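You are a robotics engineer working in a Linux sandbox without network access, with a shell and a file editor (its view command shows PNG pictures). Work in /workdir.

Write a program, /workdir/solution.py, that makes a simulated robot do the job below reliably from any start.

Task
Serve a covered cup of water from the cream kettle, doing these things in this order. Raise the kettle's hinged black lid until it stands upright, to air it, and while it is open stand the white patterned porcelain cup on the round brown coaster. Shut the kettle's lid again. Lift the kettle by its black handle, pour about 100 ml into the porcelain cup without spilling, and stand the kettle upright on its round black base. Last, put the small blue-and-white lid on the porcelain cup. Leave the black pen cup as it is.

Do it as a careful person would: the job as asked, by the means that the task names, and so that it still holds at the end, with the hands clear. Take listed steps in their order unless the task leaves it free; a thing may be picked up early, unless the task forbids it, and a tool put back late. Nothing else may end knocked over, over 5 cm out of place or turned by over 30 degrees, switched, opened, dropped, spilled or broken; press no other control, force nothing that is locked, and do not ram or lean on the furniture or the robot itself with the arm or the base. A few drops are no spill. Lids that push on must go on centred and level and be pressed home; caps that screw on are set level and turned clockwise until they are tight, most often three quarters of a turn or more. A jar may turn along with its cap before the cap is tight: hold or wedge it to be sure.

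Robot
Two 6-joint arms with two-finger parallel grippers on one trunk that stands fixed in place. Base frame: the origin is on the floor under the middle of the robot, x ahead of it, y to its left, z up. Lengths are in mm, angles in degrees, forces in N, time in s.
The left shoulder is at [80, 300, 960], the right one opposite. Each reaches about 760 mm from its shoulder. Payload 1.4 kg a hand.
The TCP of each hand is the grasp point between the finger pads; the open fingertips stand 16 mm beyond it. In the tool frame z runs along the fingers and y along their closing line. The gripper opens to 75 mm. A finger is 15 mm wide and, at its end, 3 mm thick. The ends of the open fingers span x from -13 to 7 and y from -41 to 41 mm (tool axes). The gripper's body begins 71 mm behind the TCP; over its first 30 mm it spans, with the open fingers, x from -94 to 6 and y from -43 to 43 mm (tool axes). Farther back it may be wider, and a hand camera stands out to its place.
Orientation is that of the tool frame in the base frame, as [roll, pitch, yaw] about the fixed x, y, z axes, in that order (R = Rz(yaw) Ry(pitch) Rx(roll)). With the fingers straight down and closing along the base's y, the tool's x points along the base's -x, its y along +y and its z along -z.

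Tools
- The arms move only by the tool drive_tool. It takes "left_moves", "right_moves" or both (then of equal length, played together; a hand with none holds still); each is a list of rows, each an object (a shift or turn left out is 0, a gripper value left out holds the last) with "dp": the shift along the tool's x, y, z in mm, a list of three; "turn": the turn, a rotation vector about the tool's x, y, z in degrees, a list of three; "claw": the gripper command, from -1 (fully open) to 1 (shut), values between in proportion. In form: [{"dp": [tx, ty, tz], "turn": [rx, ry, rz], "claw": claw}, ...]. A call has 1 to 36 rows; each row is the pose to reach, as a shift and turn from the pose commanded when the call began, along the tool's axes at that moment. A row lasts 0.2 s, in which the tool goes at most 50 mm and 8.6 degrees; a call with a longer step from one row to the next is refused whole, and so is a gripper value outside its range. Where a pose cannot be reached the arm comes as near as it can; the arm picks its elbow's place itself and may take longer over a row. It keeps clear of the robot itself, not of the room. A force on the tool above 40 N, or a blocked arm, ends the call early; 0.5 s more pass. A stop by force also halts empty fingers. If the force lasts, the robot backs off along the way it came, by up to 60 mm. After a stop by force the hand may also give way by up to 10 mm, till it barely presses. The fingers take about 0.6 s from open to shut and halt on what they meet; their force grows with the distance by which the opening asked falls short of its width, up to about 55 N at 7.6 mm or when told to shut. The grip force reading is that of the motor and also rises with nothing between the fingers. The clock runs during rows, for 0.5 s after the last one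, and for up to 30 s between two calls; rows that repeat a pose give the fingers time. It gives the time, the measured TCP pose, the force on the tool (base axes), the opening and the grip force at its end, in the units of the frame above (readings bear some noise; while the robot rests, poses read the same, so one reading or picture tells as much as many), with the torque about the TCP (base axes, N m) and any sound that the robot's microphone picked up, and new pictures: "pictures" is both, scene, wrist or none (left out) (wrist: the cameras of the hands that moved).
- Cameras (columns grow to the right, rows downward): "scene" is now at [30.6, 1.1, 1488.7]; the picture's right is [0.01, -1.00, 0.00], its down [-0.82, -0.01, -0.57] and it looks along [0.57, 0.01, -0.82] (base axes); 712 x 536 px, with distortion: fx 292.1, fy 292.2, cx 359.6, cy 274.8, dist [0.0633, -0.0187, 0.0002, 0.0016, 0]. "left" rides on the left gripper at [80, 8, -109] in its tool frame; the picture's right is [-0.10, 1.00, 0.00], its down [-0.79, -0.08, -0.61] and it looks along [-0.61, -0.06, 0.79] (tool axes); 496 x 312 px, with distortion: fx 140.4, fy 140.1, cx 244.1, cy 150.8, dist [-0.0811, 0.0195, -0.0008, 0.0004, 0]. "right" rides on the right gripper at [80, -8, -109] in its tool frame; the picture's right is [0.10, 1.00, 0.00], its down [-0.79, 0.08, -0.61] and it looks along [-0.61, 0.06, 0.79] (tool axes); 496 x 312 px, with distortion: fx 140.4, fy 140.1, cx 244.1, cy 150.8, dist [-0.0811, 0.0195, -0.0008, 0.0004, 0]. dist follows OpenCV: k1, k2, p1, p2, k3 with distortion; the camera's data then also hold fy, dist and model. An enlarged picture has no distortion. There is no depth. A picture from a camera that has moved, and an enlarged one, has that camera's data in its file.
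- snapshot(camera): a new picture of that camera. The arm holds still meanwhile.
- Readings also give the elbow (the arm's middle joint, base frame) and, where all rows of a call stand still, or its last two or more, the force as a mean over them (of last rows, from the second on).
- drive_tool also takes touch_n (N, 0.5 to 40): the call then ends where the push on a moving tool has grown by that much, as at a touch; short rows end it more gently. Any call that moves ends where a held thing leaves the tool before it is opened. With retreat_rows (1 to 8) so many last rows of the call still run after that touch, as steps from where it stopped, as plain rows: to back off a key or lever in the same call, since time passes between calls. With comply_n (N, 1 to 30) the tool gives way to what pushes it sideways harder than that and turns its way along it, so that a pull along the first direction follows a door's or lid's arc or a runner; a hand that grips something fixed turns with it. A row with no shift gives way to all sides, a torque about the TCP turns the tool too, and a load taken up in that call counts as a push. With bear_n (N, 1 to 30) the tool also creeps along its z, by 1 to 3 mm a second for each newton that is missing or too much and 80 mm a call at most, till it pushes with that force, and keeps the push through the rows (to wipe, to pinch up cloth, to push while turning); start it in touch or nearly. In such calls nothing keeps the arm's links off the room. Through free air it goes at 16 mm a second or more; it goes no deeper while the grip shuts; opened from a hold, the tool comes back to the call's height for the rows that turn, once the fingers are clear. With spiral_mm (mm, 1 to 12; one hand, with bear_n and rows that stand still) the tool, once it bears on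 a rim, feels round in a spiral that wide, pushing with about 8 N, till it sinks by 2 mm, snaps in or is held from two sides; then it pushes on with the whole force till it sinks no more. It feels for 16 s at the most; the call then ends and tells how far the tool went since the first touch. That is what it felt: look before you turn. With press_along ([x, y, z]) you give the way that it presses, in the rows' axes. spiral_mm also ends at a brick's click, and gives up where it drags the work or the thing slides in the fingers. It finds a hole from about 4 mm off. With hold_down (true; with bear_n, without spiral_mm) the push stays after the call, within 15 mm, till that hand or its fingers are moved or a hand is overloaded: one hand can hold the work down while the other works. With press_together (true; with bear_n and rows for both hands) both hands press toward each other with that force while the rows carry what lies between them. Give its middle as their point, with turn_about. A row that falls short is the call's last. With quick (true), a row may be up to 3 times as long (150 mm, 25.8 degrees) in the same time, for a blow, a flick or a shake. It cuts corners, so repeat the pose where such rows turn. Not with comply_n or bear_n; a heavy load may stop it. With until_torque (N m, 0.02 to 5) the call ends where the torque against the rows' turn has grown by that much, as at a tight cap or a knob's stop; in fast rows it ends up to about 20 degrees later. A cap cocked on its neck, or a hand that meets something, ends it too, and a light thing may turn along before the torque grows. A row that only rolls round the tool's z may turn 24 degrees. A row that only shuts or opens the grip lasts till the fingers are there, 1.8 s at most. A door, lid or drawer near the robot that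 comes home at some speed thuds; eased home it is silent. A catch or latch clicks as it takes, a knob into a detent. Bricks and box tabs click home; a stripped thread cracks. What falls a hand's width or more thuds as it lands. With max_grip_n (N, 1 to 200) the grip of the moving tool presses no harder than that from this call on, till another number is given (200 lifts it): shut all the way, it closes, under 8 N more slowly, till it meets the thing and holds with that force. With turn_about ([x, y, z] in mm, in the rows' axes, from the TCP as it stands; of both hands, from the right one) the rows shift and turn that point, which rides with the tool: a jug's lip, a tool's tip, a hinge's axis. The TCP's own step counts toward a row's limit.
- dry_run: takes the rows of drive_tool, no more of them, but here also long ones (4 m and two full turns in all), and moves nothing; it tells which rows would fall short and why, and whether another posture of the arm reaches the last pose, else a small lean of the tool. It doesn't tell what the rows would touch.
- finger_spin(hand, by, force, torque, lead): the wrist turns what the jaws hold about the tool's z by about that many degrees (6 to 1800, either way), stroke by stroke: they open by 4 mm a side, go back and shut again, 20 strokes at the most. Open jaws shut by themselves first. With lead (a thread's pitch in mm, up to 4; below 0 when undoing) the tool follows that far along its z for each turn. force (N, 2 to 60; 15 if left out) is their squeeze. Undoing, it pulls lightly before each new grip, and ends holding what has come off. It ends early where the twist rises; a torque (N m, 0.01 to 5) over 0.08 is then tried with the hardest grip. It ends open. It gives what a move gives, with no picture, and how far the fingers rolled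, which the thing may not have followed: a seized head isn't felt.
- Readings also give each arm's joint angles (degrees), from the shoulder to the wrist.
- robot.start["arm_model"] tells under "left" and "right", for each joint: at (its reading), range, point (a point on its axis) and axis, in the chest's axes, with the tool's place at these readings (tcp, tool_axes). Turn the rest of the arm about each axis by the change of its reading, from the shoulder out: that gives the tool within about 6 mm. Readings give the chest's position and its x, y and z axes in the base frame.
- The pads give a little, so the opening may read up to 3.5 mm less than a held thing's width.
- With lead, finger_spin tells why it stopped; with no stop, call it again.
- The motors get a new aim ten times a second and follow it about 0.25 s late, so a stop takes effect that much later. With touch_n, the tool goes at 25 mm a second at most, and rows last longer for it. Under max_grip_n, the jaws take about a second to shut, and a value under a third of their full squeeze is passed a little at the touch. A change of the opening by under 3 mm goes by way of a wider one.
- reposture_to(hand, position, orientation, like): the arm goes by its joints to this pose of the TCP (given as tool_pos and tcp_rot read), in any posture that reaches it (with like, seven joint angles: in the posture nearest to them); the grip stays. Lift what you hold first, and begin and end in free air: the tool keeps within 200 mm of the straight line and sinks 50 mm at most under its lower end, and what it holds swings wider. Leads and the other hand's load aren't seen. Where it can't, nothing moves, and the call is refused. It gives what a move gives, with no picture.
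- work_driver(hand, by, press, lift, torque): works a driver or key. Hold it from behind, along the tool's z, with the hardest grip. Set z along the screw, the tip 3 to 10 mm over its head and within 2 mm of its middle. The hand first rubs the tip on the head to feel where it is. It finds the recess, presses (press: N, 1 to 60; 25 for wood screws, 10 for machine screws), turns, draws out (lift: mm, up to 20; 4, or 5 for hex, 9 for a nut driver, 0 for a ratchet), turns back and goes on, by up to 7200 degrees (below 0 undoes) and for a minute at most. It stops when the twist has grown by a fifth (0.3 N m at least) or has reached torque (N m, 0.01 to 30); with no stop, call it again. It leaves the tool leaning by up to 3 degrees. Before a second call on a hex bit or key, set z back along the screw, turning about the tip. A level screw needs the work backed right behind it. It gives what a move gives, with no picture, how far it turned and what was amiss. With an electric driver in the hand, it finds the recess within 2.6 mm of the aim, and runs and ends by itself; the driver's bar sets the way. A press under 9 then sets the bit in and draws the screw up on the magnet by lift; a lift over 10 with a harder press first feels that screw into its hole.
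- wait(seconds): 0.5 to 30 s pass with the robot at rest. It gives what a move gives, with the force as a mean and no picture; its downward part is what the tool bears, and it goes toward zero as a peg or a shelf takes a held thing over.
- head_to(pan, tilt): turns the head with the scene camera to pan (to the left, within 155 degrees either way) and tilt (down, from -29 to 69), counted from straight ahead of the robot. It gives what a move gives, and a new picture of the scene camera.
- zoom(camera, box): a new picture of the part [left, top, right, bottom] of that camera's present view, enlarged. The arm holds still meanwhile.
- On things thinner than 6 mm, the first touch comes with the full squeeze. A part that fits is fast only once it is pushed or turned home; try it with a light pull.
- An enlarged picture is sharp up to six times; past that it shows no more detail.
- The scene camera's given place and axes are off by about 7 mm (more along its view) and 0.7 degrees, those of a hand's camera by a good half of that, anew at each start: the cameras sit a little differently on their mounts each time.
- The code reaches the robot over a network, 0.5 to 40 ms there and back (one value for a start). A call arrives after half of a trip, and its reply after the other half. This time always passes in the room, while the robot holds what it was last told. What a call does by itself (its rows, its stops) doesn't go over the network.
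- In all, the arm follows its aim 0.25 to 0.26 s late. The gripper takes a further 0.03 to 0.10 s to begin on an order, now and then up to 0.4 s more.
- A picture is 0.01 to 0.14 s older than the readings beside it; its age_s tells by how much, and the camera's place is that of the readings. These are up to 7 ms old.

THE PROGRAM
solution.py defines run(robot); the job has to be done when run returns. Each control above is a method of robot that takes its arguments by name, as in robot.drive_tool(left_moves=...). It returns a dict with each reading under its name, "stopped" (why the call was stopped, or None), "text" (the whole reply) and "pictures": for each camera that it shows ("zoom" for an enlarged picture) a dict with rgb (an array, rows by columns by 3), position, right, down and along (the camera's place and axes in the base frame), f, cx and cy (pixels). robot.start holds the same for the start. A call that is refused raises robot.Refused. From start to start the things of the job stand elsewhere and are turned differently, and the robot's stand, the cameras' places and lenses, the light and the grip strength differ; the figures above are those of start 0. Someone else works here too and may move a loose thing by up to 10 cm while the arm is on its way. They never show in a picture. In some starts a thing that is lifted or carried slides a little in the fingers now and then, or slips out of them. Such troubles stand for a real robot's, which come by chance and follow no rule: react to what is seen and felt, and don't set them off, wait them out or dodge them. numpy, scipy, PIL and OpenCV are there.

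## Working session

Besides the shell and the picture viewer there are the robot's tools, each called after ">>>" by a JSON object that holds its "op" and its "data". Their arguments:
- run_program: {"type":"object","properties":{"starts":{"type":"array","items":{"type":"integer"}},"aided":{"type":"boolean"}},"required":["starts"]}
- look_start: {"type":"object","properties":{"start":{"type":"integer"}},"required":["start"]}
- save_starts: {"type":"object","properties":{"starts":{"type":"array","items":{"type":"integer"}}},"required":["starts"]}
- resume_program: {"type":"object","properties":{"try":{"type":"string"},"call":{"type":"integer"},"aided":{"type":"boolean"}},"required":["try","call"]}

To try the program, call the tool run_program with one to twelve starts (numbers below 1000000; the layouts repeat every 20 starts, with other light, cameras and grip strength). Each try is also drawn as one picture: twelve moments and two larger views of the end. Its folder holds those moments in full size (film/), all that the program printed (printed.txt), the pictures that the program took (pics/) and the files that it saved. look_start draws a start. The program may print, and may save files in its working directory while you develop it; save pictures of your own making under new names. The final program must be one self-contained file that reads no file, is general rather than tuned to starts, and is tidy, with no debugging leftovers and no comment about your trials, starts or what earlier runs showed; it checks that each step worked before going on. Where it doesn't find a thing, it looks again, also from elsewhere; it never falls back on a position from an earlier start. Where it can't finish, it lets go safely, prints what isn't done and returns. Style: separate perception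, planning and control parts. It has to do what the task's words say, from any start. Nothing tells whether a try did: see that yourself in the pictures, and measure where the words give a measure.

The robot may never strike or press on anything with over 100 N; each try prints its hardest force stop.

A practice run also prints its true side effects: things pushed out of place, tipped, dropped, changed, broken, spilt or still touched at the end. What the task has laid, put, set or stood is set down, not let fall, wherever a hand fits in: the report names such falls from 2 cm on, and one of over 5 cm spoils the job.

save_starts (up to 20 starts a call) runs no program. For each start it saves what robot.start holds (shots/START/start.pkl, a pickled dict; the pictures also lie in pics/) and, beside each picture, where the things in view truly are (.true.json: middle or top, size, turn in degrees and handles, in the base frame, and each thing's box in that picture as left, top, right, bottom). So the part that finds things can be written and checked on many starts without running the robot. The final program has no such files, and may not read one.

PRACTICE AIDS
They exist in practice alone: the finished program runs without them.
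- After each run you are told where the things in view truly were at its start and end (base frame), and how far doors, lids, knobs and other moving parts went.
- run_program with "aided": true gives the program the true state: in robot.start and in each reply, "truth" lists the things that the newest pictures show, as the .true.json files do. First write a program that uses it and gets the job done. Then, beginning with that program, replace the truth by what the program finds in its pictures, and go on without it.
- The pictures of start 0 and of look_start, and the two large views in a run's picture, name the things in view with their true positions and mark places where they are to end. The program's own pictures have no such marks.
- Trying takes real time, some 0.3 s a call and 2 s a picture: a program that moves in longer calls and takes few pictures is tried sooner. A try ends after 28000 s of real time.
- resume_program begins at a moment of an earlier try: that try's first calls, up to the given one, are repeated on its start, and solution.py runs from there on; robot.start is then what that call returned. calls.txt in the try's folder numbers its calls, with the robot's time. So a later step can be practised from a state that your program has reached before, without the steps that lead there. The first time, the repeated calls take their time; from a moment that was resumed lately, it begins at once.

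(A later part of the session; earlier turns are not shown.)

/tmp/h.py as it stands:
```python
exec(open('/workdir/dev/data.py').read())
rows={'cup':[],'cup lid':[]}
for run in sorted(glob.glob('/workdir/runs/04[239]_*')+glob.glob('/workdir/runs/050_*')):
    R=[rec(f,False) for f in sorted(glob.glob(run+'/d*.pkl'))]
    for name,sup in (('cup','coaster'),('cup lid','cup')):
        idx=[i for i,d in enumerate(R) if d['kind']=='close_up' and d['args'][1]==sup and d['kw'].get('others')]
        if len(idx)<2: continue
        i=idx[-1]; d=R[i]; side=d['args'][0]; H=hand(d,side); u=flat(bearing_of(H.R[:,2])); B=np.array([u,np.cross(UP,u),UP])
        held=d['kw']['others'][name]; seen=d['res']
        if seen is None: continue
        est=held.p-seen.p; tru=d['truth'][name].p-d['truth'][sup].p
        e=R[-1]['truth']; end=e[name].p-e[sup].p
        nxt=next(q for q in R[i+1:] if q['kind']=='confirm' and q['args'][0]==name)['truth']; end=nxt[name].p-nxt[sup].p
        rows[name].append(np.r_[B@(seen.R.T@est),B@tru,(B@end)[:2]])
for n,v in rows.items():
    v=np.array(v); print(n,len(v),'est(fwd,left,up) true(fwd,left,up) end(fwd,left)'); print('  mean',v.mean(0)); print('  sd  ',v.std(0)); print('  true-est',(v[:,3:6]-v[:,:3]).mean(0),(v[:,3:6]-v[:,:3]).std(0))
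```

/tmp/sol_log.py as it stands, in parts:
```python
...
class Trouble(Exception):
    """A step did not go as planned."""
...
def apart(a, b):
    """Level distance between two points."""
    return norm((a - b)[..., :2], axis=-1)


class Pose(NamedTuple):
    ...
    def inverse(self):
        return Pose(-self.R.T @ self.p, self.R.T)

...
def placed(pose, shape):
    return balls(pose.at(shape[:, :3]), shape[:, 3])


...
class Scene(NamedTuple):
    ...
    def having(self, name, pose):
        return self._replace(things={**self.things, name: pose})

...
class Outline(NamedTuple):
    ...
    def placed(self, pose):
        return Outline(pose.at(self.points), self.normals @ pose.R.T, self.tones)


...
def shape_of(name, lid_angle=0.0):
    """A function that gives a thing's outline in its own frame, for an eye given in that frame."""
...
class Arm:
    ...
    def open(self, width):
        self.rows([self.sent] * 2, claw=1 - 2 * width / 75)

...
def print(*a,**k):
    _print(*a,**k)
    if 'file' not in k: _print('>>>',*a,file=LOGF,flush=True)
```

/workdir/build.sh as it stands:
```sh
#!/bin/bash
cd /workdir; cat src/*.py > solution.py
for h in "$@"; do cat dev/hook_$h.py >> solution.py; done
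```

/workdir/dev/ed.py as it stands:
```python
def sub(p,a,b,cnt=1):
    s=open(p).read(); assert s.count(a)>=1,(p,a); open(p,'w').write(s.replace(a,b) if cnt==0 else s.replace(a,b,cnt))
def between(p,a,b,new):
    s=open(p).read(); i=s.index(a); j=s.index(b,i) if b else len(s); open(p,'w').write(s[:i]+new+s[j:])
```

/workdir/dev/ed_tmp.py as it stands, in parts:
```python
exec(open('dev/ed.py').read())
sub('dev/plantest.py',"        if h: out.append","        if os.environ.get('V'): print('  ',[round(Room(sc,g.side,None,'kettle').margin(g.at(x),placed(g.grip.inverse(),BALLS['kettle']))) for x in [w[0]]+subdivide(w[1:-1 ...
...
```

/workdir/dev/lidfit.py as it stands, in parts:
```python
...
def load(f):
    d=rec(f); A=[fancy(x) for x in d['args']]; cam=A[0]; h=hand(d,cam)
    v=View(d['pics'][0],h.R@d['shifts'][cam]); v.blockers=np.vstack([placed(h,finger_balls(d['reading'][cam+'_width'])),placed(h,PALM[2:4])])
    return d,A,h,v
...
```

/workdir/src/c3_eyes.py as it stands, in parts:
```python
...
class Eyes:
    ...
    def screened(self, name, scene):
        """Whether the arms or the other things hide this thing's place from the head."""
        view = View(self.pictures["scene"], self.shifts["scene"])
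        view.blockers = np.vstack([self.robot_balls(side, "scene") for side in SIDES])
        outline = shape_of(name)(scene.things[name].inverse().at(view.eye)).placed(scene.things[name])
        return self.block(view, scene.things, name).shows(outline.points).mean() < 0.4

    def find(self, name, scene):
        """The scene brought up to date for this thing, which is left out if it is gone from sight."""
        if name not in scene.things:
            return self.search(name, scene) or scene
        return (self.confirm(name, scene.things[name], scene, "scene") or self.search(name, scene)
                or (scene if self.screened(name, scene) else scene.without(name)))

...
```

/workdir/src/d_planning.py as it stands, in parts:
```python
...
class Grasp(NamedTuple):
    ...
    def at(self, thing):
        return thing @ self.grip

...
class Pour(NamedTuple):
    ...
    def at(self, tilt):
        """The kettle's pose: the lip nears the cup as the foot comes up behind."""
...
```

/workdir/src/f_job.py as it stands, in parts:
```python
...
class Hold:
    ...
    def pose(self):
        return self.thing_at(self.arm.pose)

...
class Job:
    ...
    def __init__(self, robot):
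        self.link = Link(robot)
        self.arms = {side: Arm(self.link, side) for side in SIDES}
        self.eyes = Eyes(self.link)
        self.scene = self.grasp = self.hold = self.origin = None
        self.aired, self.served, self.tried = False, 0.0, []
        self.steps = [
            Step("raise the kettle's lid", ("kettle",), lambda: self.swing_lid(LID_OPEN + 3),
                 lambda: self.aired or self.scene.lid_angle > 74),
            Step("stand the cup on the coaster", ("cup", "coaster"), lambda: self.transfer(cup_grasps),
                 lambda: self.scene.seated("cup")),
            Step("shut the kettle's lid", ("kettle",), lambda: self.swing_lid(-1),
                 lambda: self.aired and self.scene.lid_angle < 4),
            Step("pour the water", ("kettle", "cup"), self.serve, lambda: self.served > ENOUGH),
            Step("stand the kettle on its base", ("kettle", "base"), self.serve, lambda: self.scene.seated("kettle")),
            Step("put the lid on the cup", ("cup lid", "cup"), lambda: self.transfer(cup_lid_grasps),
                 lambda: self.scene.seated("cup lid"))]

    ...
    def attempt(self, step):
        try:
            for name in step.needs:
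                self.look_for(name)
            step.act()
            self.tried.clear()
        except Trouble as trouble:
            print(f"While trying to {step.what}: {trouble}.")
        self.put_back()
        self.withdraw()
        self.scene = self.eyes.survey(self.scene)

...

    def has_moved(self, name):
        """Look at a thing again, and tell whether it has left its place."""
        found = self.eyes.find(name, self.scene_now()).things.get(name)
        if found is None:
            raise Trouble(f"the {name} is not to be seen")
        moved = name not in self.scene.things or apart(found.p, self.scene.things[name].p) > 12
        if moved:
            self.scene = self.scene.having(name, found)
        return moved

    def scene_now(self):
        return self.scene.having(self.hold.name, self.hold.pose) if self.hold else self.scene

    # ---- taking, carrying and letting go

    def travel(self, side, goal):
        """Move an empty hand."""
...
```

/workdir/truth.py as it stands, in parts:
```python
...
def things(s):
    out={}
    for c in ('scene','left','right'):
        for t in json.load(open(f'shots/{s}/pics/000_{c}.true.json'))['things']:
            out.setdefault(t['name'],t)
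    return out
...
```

View /workdir/pics/m.png

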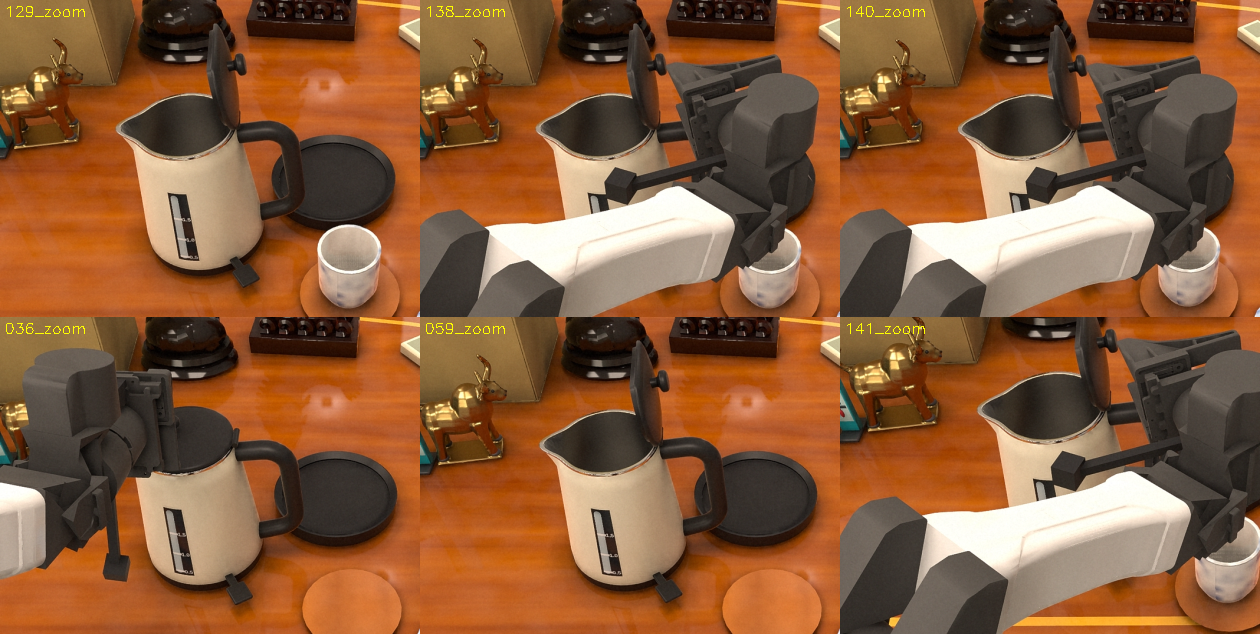

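```bash
cd /workdir && grep -h -E 'While|Stopped' runs/0[4-6]*/printed.txt | sed -E 's/[0-9]+/N/g' | sort | uniq -c | sort -rn | head -40
python3 - <<'E'
exec(open('dev/ed.py').read())
between('src/f_job.py','    def has_moved','    def scene_now','''    def has_moved(self, name):
        """Look at a thing again, and tell whether it has left its place.

        An arm in the way can mislead the head, so after a false alarm at a place only a plain move counts."""
        known, found = self.scene.things.get(name), self.eyes.find(name, self.scene_now()).things.get(name)
        if known:
            misled = any(apart(place, known.p) < 12 for place in self.alarms)
            if apart(found.p, known.p) < (30 if misled else 12) if found else misled:
                return False
            self.alarms.append(known.p)
        if not found:
            raise Trouble(f"the {name} is not to be seen")
        self.scene = self.scene.having(name, found)
        return True

''')
sub('src/f_job.py','''            misled = any(apart(place, known.p) < 12 for place in self.alarms)
            if apart(found.p, known.p) < (30 if misled else 12) if found else misled:
                return False
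''','''            misled = any(apart(place, known.p) < 12 for place in self.alarms)
            unmoved = apart(found.p, known.p) < (30 if misled else 12) if found else misled
            if unmoved:
                return False
''')
sub('src/f_job.py','''        self.aired, self.served, self.tried = False, 0.0, []
''','''        self.aired, self.served = False, 0.0
        self.tried, self.alarms = [], []  # in the present step: the grasps, and the places that things seemed gone from
''')
sub('src/f_job.py','''            self.tried.clear()
''','''            self.tried, self.alarms = [], []
''')
sub('src/c3_eyes.py','''        outline = shape_of(name)(scene.things[name].inverse().at(view.eye)).placed(scene.things[name])
''','''        pose = scene.things[name]
        outline = shape_of(name, scene.lid_angle)(pose.inverse().at(view.eye)).placed(pose)
''')
E
./build.sh log && awk 'length>120' src/*.py | wc -l
```

```text
      8 While trying to put the lid on the cup: the cup lid is not in the fingers, which are N mm apart.
      8 While trying to put the lid on the cup: the cup lid has been moved.
      6 While trying to stand the cup on the coaster: the coaster is not to be seen.
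      6 While trying to shut the kettle's lid: the kettle is not to be seen.
      6 While trying to raise the kettle's lid: there is no way to take hold.
      6 While putting the kettle back: stopped (right hand): the force on the tool passed its limit at N N (the readings are from after the stop); the commanded pose is now the measured one.
      5 While trying to stand the cup on the coaster: the cup is not to be seen.
      5 While trying to pour the water: the kettle is not to be seen.
      4 While trying to pour the water: the right arm does not reach.
      4 While trying to pour the water: the kettle has slipped in the fingers.
      3 While trying to stand the cup on the coaster: stopped in row N (right hand): the held thing left the tool; the commanded pose is now the measured one.
      3 While trying to pour the water: there is no way to reach the base with this arm.
      3 While putting the kettle back: the right arm does not reach.
      2 While trying to put the lid on the cup: stopped in row N (left hand): the held thing left the tool; the commanded pose is now the measured one.
      2 While trying to pour the water: the cup is not seen where the water is to go.
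      2 While trying to pour the water: stopped (right hand): the arm was blocked; the commanded pose is now the measured one.
      2 Stopped, because N tries to stand the cup on the coaster failed. Not done: stand the cup on the coaster; pour the water; stand the kettle on its base; put the lid on the cup.
      2 Stopped, because N tries to pour the water failed. Not done: pour the water; stand the kettle on its base; put the lid on the cup.
      1 While trying to stand the cup on the coaster: the cup has been moved.
      1 While trying to shut the kettle's lid: the right arm does not reach.
      1 While trying to put the lid on the cup: the cup lid is not to be seen.
      1 While trying to pour the water: there is no way to pour.
      1 While trying to pour the water: there is no way to carry the kettle.
      1 While trying to pour the water: the kettle is not in the fingers, which are N mm apart.
      1 While trying to pour the water: stopped (right hand): the force on the tool passed its limit at N N (the readings are from after the stop); the commanded pose is now the measured one.
      1 While putting the kettle back: there is no way to carry the kettle.
      1 While putting the kettle back: there is no way back for the kettle.
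      1 While putting the kettle back: the kettle has slipped in the fingers.
      1 Stopped, because the left arm does not reach. Not done: raise the kettle's lid; stand the cup on the coaster; shut the kettle's lid; pour the water; stand the kettle on its base; put the lid on the cup.
      1 Stopped, because stopped in row N (right hand): the arm was blocked (hand on something outside); the commanded pose is now the measured one. Not done: pour the water; stand the kettle on its base; put the lid on the cup.
      1 Stopped, because N tries to shut the kettle's lid failed. Not done: shut the kettle's lid; pour the water; stand the kettle on its base; put the lid on the cup.
      1 Stopped, because N tries to raise the kettle's lid failed. Not done: raise the kettle's lid; stand the cup on the coaster; shut the kettle's lid; pour the water; stand the kettle on its base; put the lid on the cup.
      1 Stopped, because N tries to put the lid on the cup failed. Not done: put the lid on the cup.
0
```

>>> {"op": "run_program", "data": {"starts": [424,434], "aided": true}}

```text
start 424: the program ran to its end; ended at 433 s after 474 calls; force stops 0; side effects: none; picture: runs/066_start424/film.png
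truly, at the start (base frame, mm): kettle lid middle [661.0, 167.0, 979.0], turned to -0.0 degrees (shut 0.0, open 82.0); porcelain cup middle [634.0, -179.0, 823.0], turned -77.0 degrees; coaster middle [550.0, -30.0, 784.0], turned -90.0 degrees; kettle middle [660.0, 139.0, 878.0], turned -90.0 degrees; kettle base top [750.0, -10.0, 797.0], turned 90.0 degrees; cup lid middle [500.0, -150.0, 796.0], turned 4.0 degrees; pen cup middle [565.0, -335.0, 836.0], turned -90.0 degrees; notebook middle [565.0, -385.0, 783.0], turned -90.0 degrees; kettle switch middle [563.0, 115.0, 802.0], turned to -0.0 degrees (shut 0.0, open 14.0); brass windmill middle [685.0, -450.0, 921.0], turned -125.0 degrees; windmill rotor middle [672.0, -441.0, 1011.0], turned to 0.0 degrees (shut 0.0, open 360.0); envelope middle [501.0, 609.0, 790.0], turned -110.0 degrees; envelope middle [500.0, 611.0, 794.0], turned -105.0 degrees; receipt pad middle [498.0, 613.0, 798.0], turned -98.0 degrees; paper stack middle [634.0, 615.0, 784.0], turned -93.0 degrees; tissue roll middle [655.0, 662.0, 839.0], turned -90.0 degrees
truly, at the end (base frame, mm): kettle lid middle [749.0, -11.0, 995.0], turned to -0.0 degrees (shut 0.0, open 82.0); porcelain cup middle [552.0, -28.0, 830.0], turned -70.0 degrees; coaster middle [550.0, -30.0, 784.0], turned -90.0 degrees; kettle middle [727.0, -29.0, 894.0], turned -141.0 degrees; cup lid middle [553.0, -26.0, 889.0], turned 15.0 degrees; pen cup middle [565.0, -335.0, 836.0], turned -90.0 degrees; notebook middle [565.0, -385.0, 783.0], turned -90.0 degrees; receipt pad middle [498.0, 613.0, 798.0], turned -98.0 degrees; envelope middle [500.0, 611.0, 794.0], turned -105.0 degrees; envelope middle [501.0, 609.0, 790.0], turned -110.0 degrees; windmill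 rotor middle [672.0, -441.0, 1011.0], turned to 0.0 degrees (shut 0.0, open 360.0)
truly, parts that move: kettle lid turns from 0 (shut) to 82 (open) degrees: -0 at the start, -0 to 82 on the way, -0 at the end; kettle switch turns from 0 (shut) to 14 (open) degrees: -0 at the start, -0 to -0 on the way, 0 at the end; windmill rotor turns from 0 (shut) to 360 (open) degrees: 0 at the start, 0 to 0 on the way, 0 at the end; right top desk drawer slides from 0 (shut) to 360 (open) mm: 0 at the start, 0 to 0 on the way, 0 at the end; remote cooler key slides from 0 (shut) to 3 (open) mm: -0 at the start, -0 to -0 on the way, -0 at the end; remote warmer key slides from 0 (shut) to 3 (open) mm: -0 at the start, -0 to -0 on the way, -0 at the end
While trying to shut the kettle's lid: the kettle is not to be seen.
Done: the covered cup holds about 98 ml.

start 434: the program ran to its end; ended at 393 s after 451 calls; force stops 0; side effects: none; picture: runs/066_start434/film.png
truly, at the start (base frame, mm): kettle lid middle [711.0, 67.0, 979.0], turned to -0.0 degrees (shut 0.0, open 82.0); porcelain cup middle [765.0, -258.0, 823.0], turned 174.0 degrees; coaster middle [528.0, -121.0, 784.0], turned -142.0 degrees; kettle middle [710.0, 39.0, 878.0], turned -90.0 degrees; kettle base top [800.0, -110.0, 797.0], turned 90.0 degrees; cup lid middle [575.0, -276.0, 796.0], turned 7.0 degrees; pen cup middle [615.0, -435.0, 836.0], turned -90.0 degrees; receipt pad middle [548.0, 513.0, 798.0], turned -98.0 degrees; envelope middle [550.0, 511.0, 794.0], turned -105.0 degrees; envelope middle [551.0, 509.0, 790.0], turned -110.0 degrees; notebook middle [615.0, -485.0, 783.0], turned -90.0 degrees; kettle switch middle [613.0, 15.0, 802.0], turned to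 -0.0 degrees (shut 0.0, open 14.0); paper stack middle [684.0, 515.0, 784.0], turned -93.0 degrees; tissue roll middle [705.0, 562.0, 839.0], turned -90.0 degrees; brass windmill middle [735.0, -550.0, 921.0], turned -125.0 degrees; windmill rotor middle [722.0, -541.0, 1011.0], turned to 0.0 degrees (shut 0.0, open 360.0)
truly, at the end (base frame, mm): kettle lid middle [797.0, -113.0, 995.0], turned to -0.0 degrees (shut 0.0, open 82.0); porcelain cup middle [532.0, -119.0, 830.0], turned -156.0 degrees; coaster middle [528.0, -121.0, 784.0], turned -142.0 degrees; kettle middle [787.0, -139.0, 894.0], turned -111.0 degrees; cup lid middle [533.0, -117.0, 889.0], turned 37.0 degrees; receipt pad middle [548.0, 513.0, 798.0], turned -98.0 degrees; envelope middle [550.0, 511.0, 794.0], turned -105.0 degrees; envelope middle [551.0, 509.0, 790.0], turned -110.0 degrees; pen cup middle [615.0, -435.0, 836.0], turned -90.0 degrees
truly, parts that move: kettle lid turns from 0 (shut) to 82 (open) degrees: -0 at the start, -0 to 82 on the way, -0 at the end; kettle switch turns from 0 (shut) to 14 (open) degrees: -0 at the start, -0 to -0 on the way, 0 at the end; windmill rotor turns from 0 (shut) to 360 (open) degrees: 0 at the start, 0 to 0 on the way, 0 at the end; right shallow desk drawer slides from 0 (shut) to 360 (open) mm: 0 at the start, 0 to 0 on the way, 0 at the end; remote cooler key slides from 0 (shut) to 3 (open) mm: -0 at the start, -0 to -0 on the way, -0 at the end; right top desk drawer slides from 0 (shut) to 360 (open) mm: 0 at the start, 0 to 0 on the way, 0 at the end
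While trying to put the lid on the cup: stopped in row 12 (right hand): the held thing left the tool; the commanded pose is now the measured one.
Done: the covered cup holds about 92 ml.
```

```bash
cd /workdir && ./build.sh && cp solution.py /tmp/solution_v5.py; grep -v '^    #' runs/066_start424/log.txt | grep -B6 -A12 '>>> While' | cut -c1-190; echo ------; grep -B14 -A22 '>>> While' runs/066_start434/log.txt | cut -c1-210; echo -----; grep -c -E 'cup lid has been moved|cup lid is not in the fingers' runs/0[4-6]*/printed.txt | grep -v ':0'
```

```text
d043 113.1 confirm cup lid scene 0.94/1.00 at [ 510.9 -141.5  767.3] err [ 10.9   8.5 -12.7] 0.1s 
d044 113.1 confirm coaster scene 0.98/0.79 at [551.8 -19.6 781.9] err [ 1.8 10.4  1.9] 0.1s 
d045 113.1 confirm base scene 0.70/0.85 at [753.7   1.4 781.4] err [ 3.7 11.4  1.4] 0.1s 
d046 113.1 confirm pen cup scene 0.66/1.00 at [ 578.  -329.1  766.6] err [ 13.    5.9 -13.4] 0.1s 
d047 122.1 confirm kettle scene 0.48/0.42 at [660.9 177.8 778.9] NO err [ 1.1 11.8 -1. ] [ 0.2 -0.2  0.6] 0.3s 
d048 122.1 confirm kettle scene 0.50/0.42 at [656.3 176.3 782.8] NO err [-3.5 10.3  3. ] [ 0.2 -0.1 -1.2] 0.4s 
>>> While trying to shut the kettle's lid: the kettle is not to be seen.
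d049 133.2 confirm kettle scene 0.70/1.00 at [664.3 177.6 778.2] lid 81 err [ 5.4 11.7 -1.6] [ 0.2 -0.9  0.3] 0.4s 
d050 133.2 confirm cup scene 0.96/1.00 at [552.9 -17.9 789.6] err [ 0.9 10.1  2.1] 0.2s 
d051 133.2 confirm cup lid scene 0.94/1.00 at [ 510.9 -141.5  767.3] err [ 10.9   8.5 -12.7] 0.1s 
d052 133.2 confirm coaster scene 0.98/0.79 at [551.9 -19.6 781.7] err [ 1.9 10.4  1.7] 0.1s 
d053 133.2 confirm base scene 0.70/0.84 at [754.9   1.4 780.6] err [ 4.9 11.4  0.6] 0.1s 
d054 133.2 confirm pen cup scene 0.64/1.00 at [ 578.1 -329.2  766.5] err [ 13.1   5.8 -13.5] 0.1s 
d055 141.9 confirm kettle scene 0.47/0.42 at [661.  177.9 778.7] NO err [ 1.3 11.9 -1.2] [ 0.3 -0.2  0.9] 0.3s 
d056 141.9 confirm kettle scene 0.49/0.42 at [656.7 176.3 782.6] NO err [-3.1 10.4  2.8] [ 0.2 -0.1 -1.1] 0.3s 
d057 141.9 close_up left kettle 0.62/0.66 moved [-2.3 -9.3  6. ] [-2.1  0.7  0.1] 0.2s 
d058 146.9 close_up left kettle 0.63/0.61 moved [-0.9 -1.1 -0.5] [ 0.2 -0.5 -0.5] 0.1s 
d059 152.8 close_up left kettle 0.57/0.60 moved [-1.2 -1.6  1.4] [ 0.5 -0.4  0.3] 0.1s 
d060 177.3 confirm kettle scene 0.76/1.00 at [663.8 178.3 778.7] lid 0 err [ 4.8 11.5 -1.2] [ 0.3 -0.9  0.5] 0.3s 
------
    #370 325.0 driv r [ 561.1 -275.   828.2] F [-4.6 -1.7  0.4] w 44.0 0.1  
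    #371 326.1 driv r [ 558.8 -275.8  827.3] F [2.5 0.2 0.2] w 44.0 0.0  
d113 326.1 close_up right cup lid 0.86/1.00 moved [ 1.2 -1.2  1. ] [0.1 0.1 0. ] 0.1s 
    #373 327.3 driv r [ 564.9 -277.7  814.6] F [-3.3 -0.4  1.7] w 44.0 0.1  
d114 327.3 close_up right cup lid 0.87/1.00 moved [ 1.2 -2.3  0.6] [ 0.1  0.1 -0. ] 0.1s 
    #375 328.6 driv r [ 570.1 -278.4  805.2] F [-3.  -0.3  2.5] w 44.0 0.0  
    #376 329.3 driv r [ 570.1 -278.7  805.6] F [ 0.5 -0.1 -0.5] w 44.0 0.0  
    #377 331.6 driv r [ 570.1 -278.3  805.5] F [ 0.2 -0.6  0.2] w 16.7 20.1  
    #379 333.3 repo r [ 571.2 -278.3  806.8] F [ 2.4  0.3 -0.4] w 16.7 19.8   q [2.04, 42.8, 89.41, 15.68, 1.06, 0.54] lead [-0.06, -0.1, -0.08, -0.48, 0.01, 0.12] W 0.8 goalerr [0.9 0.5 2.1]
    #380 334.6 driv r [ 569.1 -277.2  822. ] F [ 0.1 -0.5 -2.8] w 16.7 19.7  
d115 336.6 grip right cup lid 0.89/0.81 tcp [-6.3  0.3 35.7] turn [-0.4 -0.1 -0. ] w 16.7 0.1s 
d116 336.6 follow cup lid 0.99/0.70 err [-2.1 -6.5 -1.6] moved [ 0.1 -1.1 -1.4] [-0.3 -0.4 -0. ] tilt 0.1  0.1s 
d117 336.6 confirm cup scene 0.91/1.00 at [ 529.5 -126.4  787.6] err [-2.5 -7.4  0.1] 0.1s 
    #386 339.9 driv r [ 545.5 -180.3  929.1] F [-3.1 -0.4 -1.5] w 0.0 29.6 stopped in row 12 (right hand): the held thing left the tool; the commanded pose is now the measured one ['stopped in row 12 (right han
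>>> While trying to put the lid on the cup: stopped in row 12 (right hand): the held thing left the tool; the commanded pose is now the measured one.
    #387 340.6 repo r [ 545.3 -180.1  929.1] F [0.9 1.3 0.3] w 0.0 28.9   q [13.36, 31.38, 79.27, 36.85, 1.45, 0.39] lead [-0.03, 0.04, -0.05, 0.02, 0.02, -0.03] W 0.0 goalerr [-0.2  0.2  0. ]
    #388 341.7 driv r [ 545.2 -179.8  929.1] F [0.6 0.1 0.5] w 31.9 0.1  
    #389 343.2 driv r [ 530.5 -184.4  966.2] F [-0.8  0.8 -3.2] w 31.9 0.0  
    #390 346.8 driv r [ 239.7 -390.1 1030.9] F [ 3.4 -0.3  3.1] w 31.9 0.2  
d118 346.8 confirm kettle scene 0.75/1.00 at [ 799.6 -116.   794. ] lid 0 err [ 1.1 -6.2 -2. ] [ 0.2 -0.3  0.4] 0.3s 
d119 346.8 confirm cup scene 0.91/1.00 at [ 529.6 -126.4  787.5] err [-2.4 -7.4  0. ] 0.1s 
d120 346.8 confirm cup lid scene 0.95/1.00 at [ 569.1 -247.7  778.8] err [-1.9 -6.7 -1.2] 0.1s 
d121 346.8 confirm coaster scene 0.97/0.79 at [ 525.4 -128.6  781.1] err [-2.6 -7.6  1.1] 0.1s 
d122 346.8 confirm base scene 0.63/0.66 at [ 798.5 -116.7  780.1] err [-1.5 -6.7  0.1] 0.1s 
d123 346.8 confirm pen cup scene 0.71/1.00 at [ 623.8 -448.4  767.9] err [  8.8 -13.4 -12.1] 0.1s 
    #397 348.7 driv r [ 239.2 -390.8 1031. ] F [1.7 0.6 1.4] w 44.0 0.1  
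    #398 352.8 driv r [ 540.2 -250.7  848.6] F [-1.   0.2  2. ] w 44.0 0.1  
d124 352.8 confirm cup lid scene 0.90/0.67 at [ 571.6 -249.   778.6] err [ 0.6 -8.  -1.4] 0.1s 
d125 352.8 close_up right cup lid 0.86/1.00 moved [  4.3   6.4 -12.7] [0.6 3.1 0. ] 0.1s 
    #401 354.4 driv r [ 551.5 -242.9  819.6] F [-4.5 -1.1  1.5] w 44.0 0.1  
    #402 355.5 driv r [ 555.3 -242.5  822.3] F [-3.7 -0.7  0.8] w 44.0 0.2  
d126 355.5 close_up right cup lid 0.84/1.00 moved [ 1.5 -0.8  1.2] [ 0.2 -0.  -0. ] 0.1s 
    #404 356.7 driv r [ 561.  -243.2  809.5] F [-4.6  0.1  1.1] w 44.0 0.0  
d127 356.7 close_up right cup lid 0.83/1.00 moved [ 1.  -2.8  0.2] [-0.   0.1  0. ] 0.1s 
    #406 357.9 driv r [ 567.2 -245.   800.8] F [-4.2 -0.1  1.4] w 44.0 0.0  
    #407 358.7 driv r [ 567.1 -244.6  800.9] F [-0.1 -0.3 -0.8] w 44.0 0.1  
    #408 361.2 driv r [ 567.1 -244.5  800.9] F [1.3 0.7 0.2] w 16.7 18.7  
-----
runs/040_start21/printed.txt:1
runs/040_start34/printed.txt:6
runs/040_start38/printed.txt:1
runs/042_start24/printed.txt:1
runs/043_start60/printed.txt:1
runs/043_start69/printed.txt:1
runs/050_start108/printed.txt:1
runs/052_start203/printed.txt:1
runs/053_start200/printed.txt:1
runs/057_start323/printed.txt:1
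runs/061_start24/printed.txt:1
```

```bash
cd /workdir && python3 - <<'E'
import json,glob,numpy as np
for f in sorted(glob.glob('runs/065_start434/pics/*.json')):
    d=json.load(open(f)); n=int(f.split('/')[-1][:3])
    if 110<n<215: print(n, np.round(d['position']).astype(int).tolist(), round(d.get('f',0)), end=' | ')
E
echo; sed -n 112,175p runs/065_start434/calls.txt | tr '\n' ';'
```

```text
112 [421, -208, 851] 203 | 113 [38, 0, 1499] 2079 | 114 [421, -208, 851] 226 | 129 [38, 0, 1499] 1170 | 130 [38, 0, 1499] 2732 | 131 [38, 0, 1499] 3913 | 132 [38, 0, 1499] 2815 | 133 [38, 0, 1499] 2987 | 134 [38, 0, 1499] 2680 | 138 [38, 0, 1499] 1170 | 139 [549, 47, 979] 128 | 141 [587, 62, 971] 128 | 143 [607, 63, 980] 128 | 154 [38, 0, 1499] 1170 | 155 [38, 0, 1499] 2770 | 156 [38, 0, 1499] 3913 | 157 [38, 0, 1499] 2856 | 158 [38, 0, 1499] 2987 | 159 [38, 0, 1499] 2680 | 163 [38, 0, 1499] 1170 | 164 [536, 58, 1037] 170 | 166 [554, 67, 1046] 163 | 168 [574, 73, 1045] 128 | 185 [38, 0, 1499] 1170 | 186 [38, 0, 1499] 2770 | 188 [38, 0, 1499] 3913 | 189 [38, 0, 1499] 2856 | 190 [38, 0, 1499] 2987 | 191 [38, 0, 1499] 2680 | 195 [38, 0, 1499] 1170 | 196 [516, 69, 950] 194 | 198 [565, 77, 935] 197 | 201 [596, 72, 935] 168 | 
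112 117.5 s zoom;113 117.6 s zoom;114 117.7 s zoom;115 117.8 s zoom;116 119.2 s drive_tool;117 126.1 s drive_tool;118 126.1 s zoom;119 126.5 s zoom;120 128.2 s drive_tool;121 128.2 s zoom;122 129.6 s drive_tool;123 129.6 s zoom;124 131.0 s drive_tool;125 131.7 s drive_tool;126 134.4 s drive_tool;127 135.5 s wait;128 136.2 s reposture_to;129 137.3 s drive_tool;130 139.2 s drive_tool;131 146.0 s drive_tool;132 146.0 s zoom;133 146.5 s zoom;134 146.7 s zoom;135 146.8 s zoom;136 146.9 s zoom;137 147.1 s zoom;138 148.4 s drive_tool;139 155.7 s drive_tool;140 155.7 s zoom;141 156.1 s zoom;142 157.8 s drive_tool;143 157.8 s zoom;144 159.2 s drive_tool;145 159.2 s zoom;146 160.5 s drive_tool;147 161.6 s drive_tool;148 162.7 s drive_tool;149 163.5 s drive_tool;150 166.0 s drive_tool;151 167.0 s wait;152 172.1 s drive_tool;153 173.2 s drive_tool;154 174.3 s drive_tool;155 175.4 s drive_tool;156 176.2 s reposture_to;157 177.3 s drive_tool;158 179.2 s drive_tool;159 184.4 s drive_tool;160 184.4 s zoom;161 184.8 s zoom;162 184.9 s zoom;163 185.0 s zoom;164 185.1 s zoom;165 185.2 s zoom;166 190.2 s drive_tool;167 197.2 s drive_tool;168 197.2 s zoom;169 197.6 s zoom;170 199.9 s drive_tool;171 199.9 s zoom;172 201.3 s drive_tool;173 202.5 s drive_tool;174 202.5 s zoom;175 203.9 s drive_tool;
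```

```bash
cd /workdir && md5sum solution.py /tmp/solution_v5.py && grep -c -i -E 'truth|pickle|LOGF' solution.py; python3 -c "import solution; print('ok')"
```

```text
074542ea823630ef378529ddd32a9dc4  solution.py
074542ea823630ef378529ddd32a9dc4  /tmp/solution_v5.py
0
ok
```

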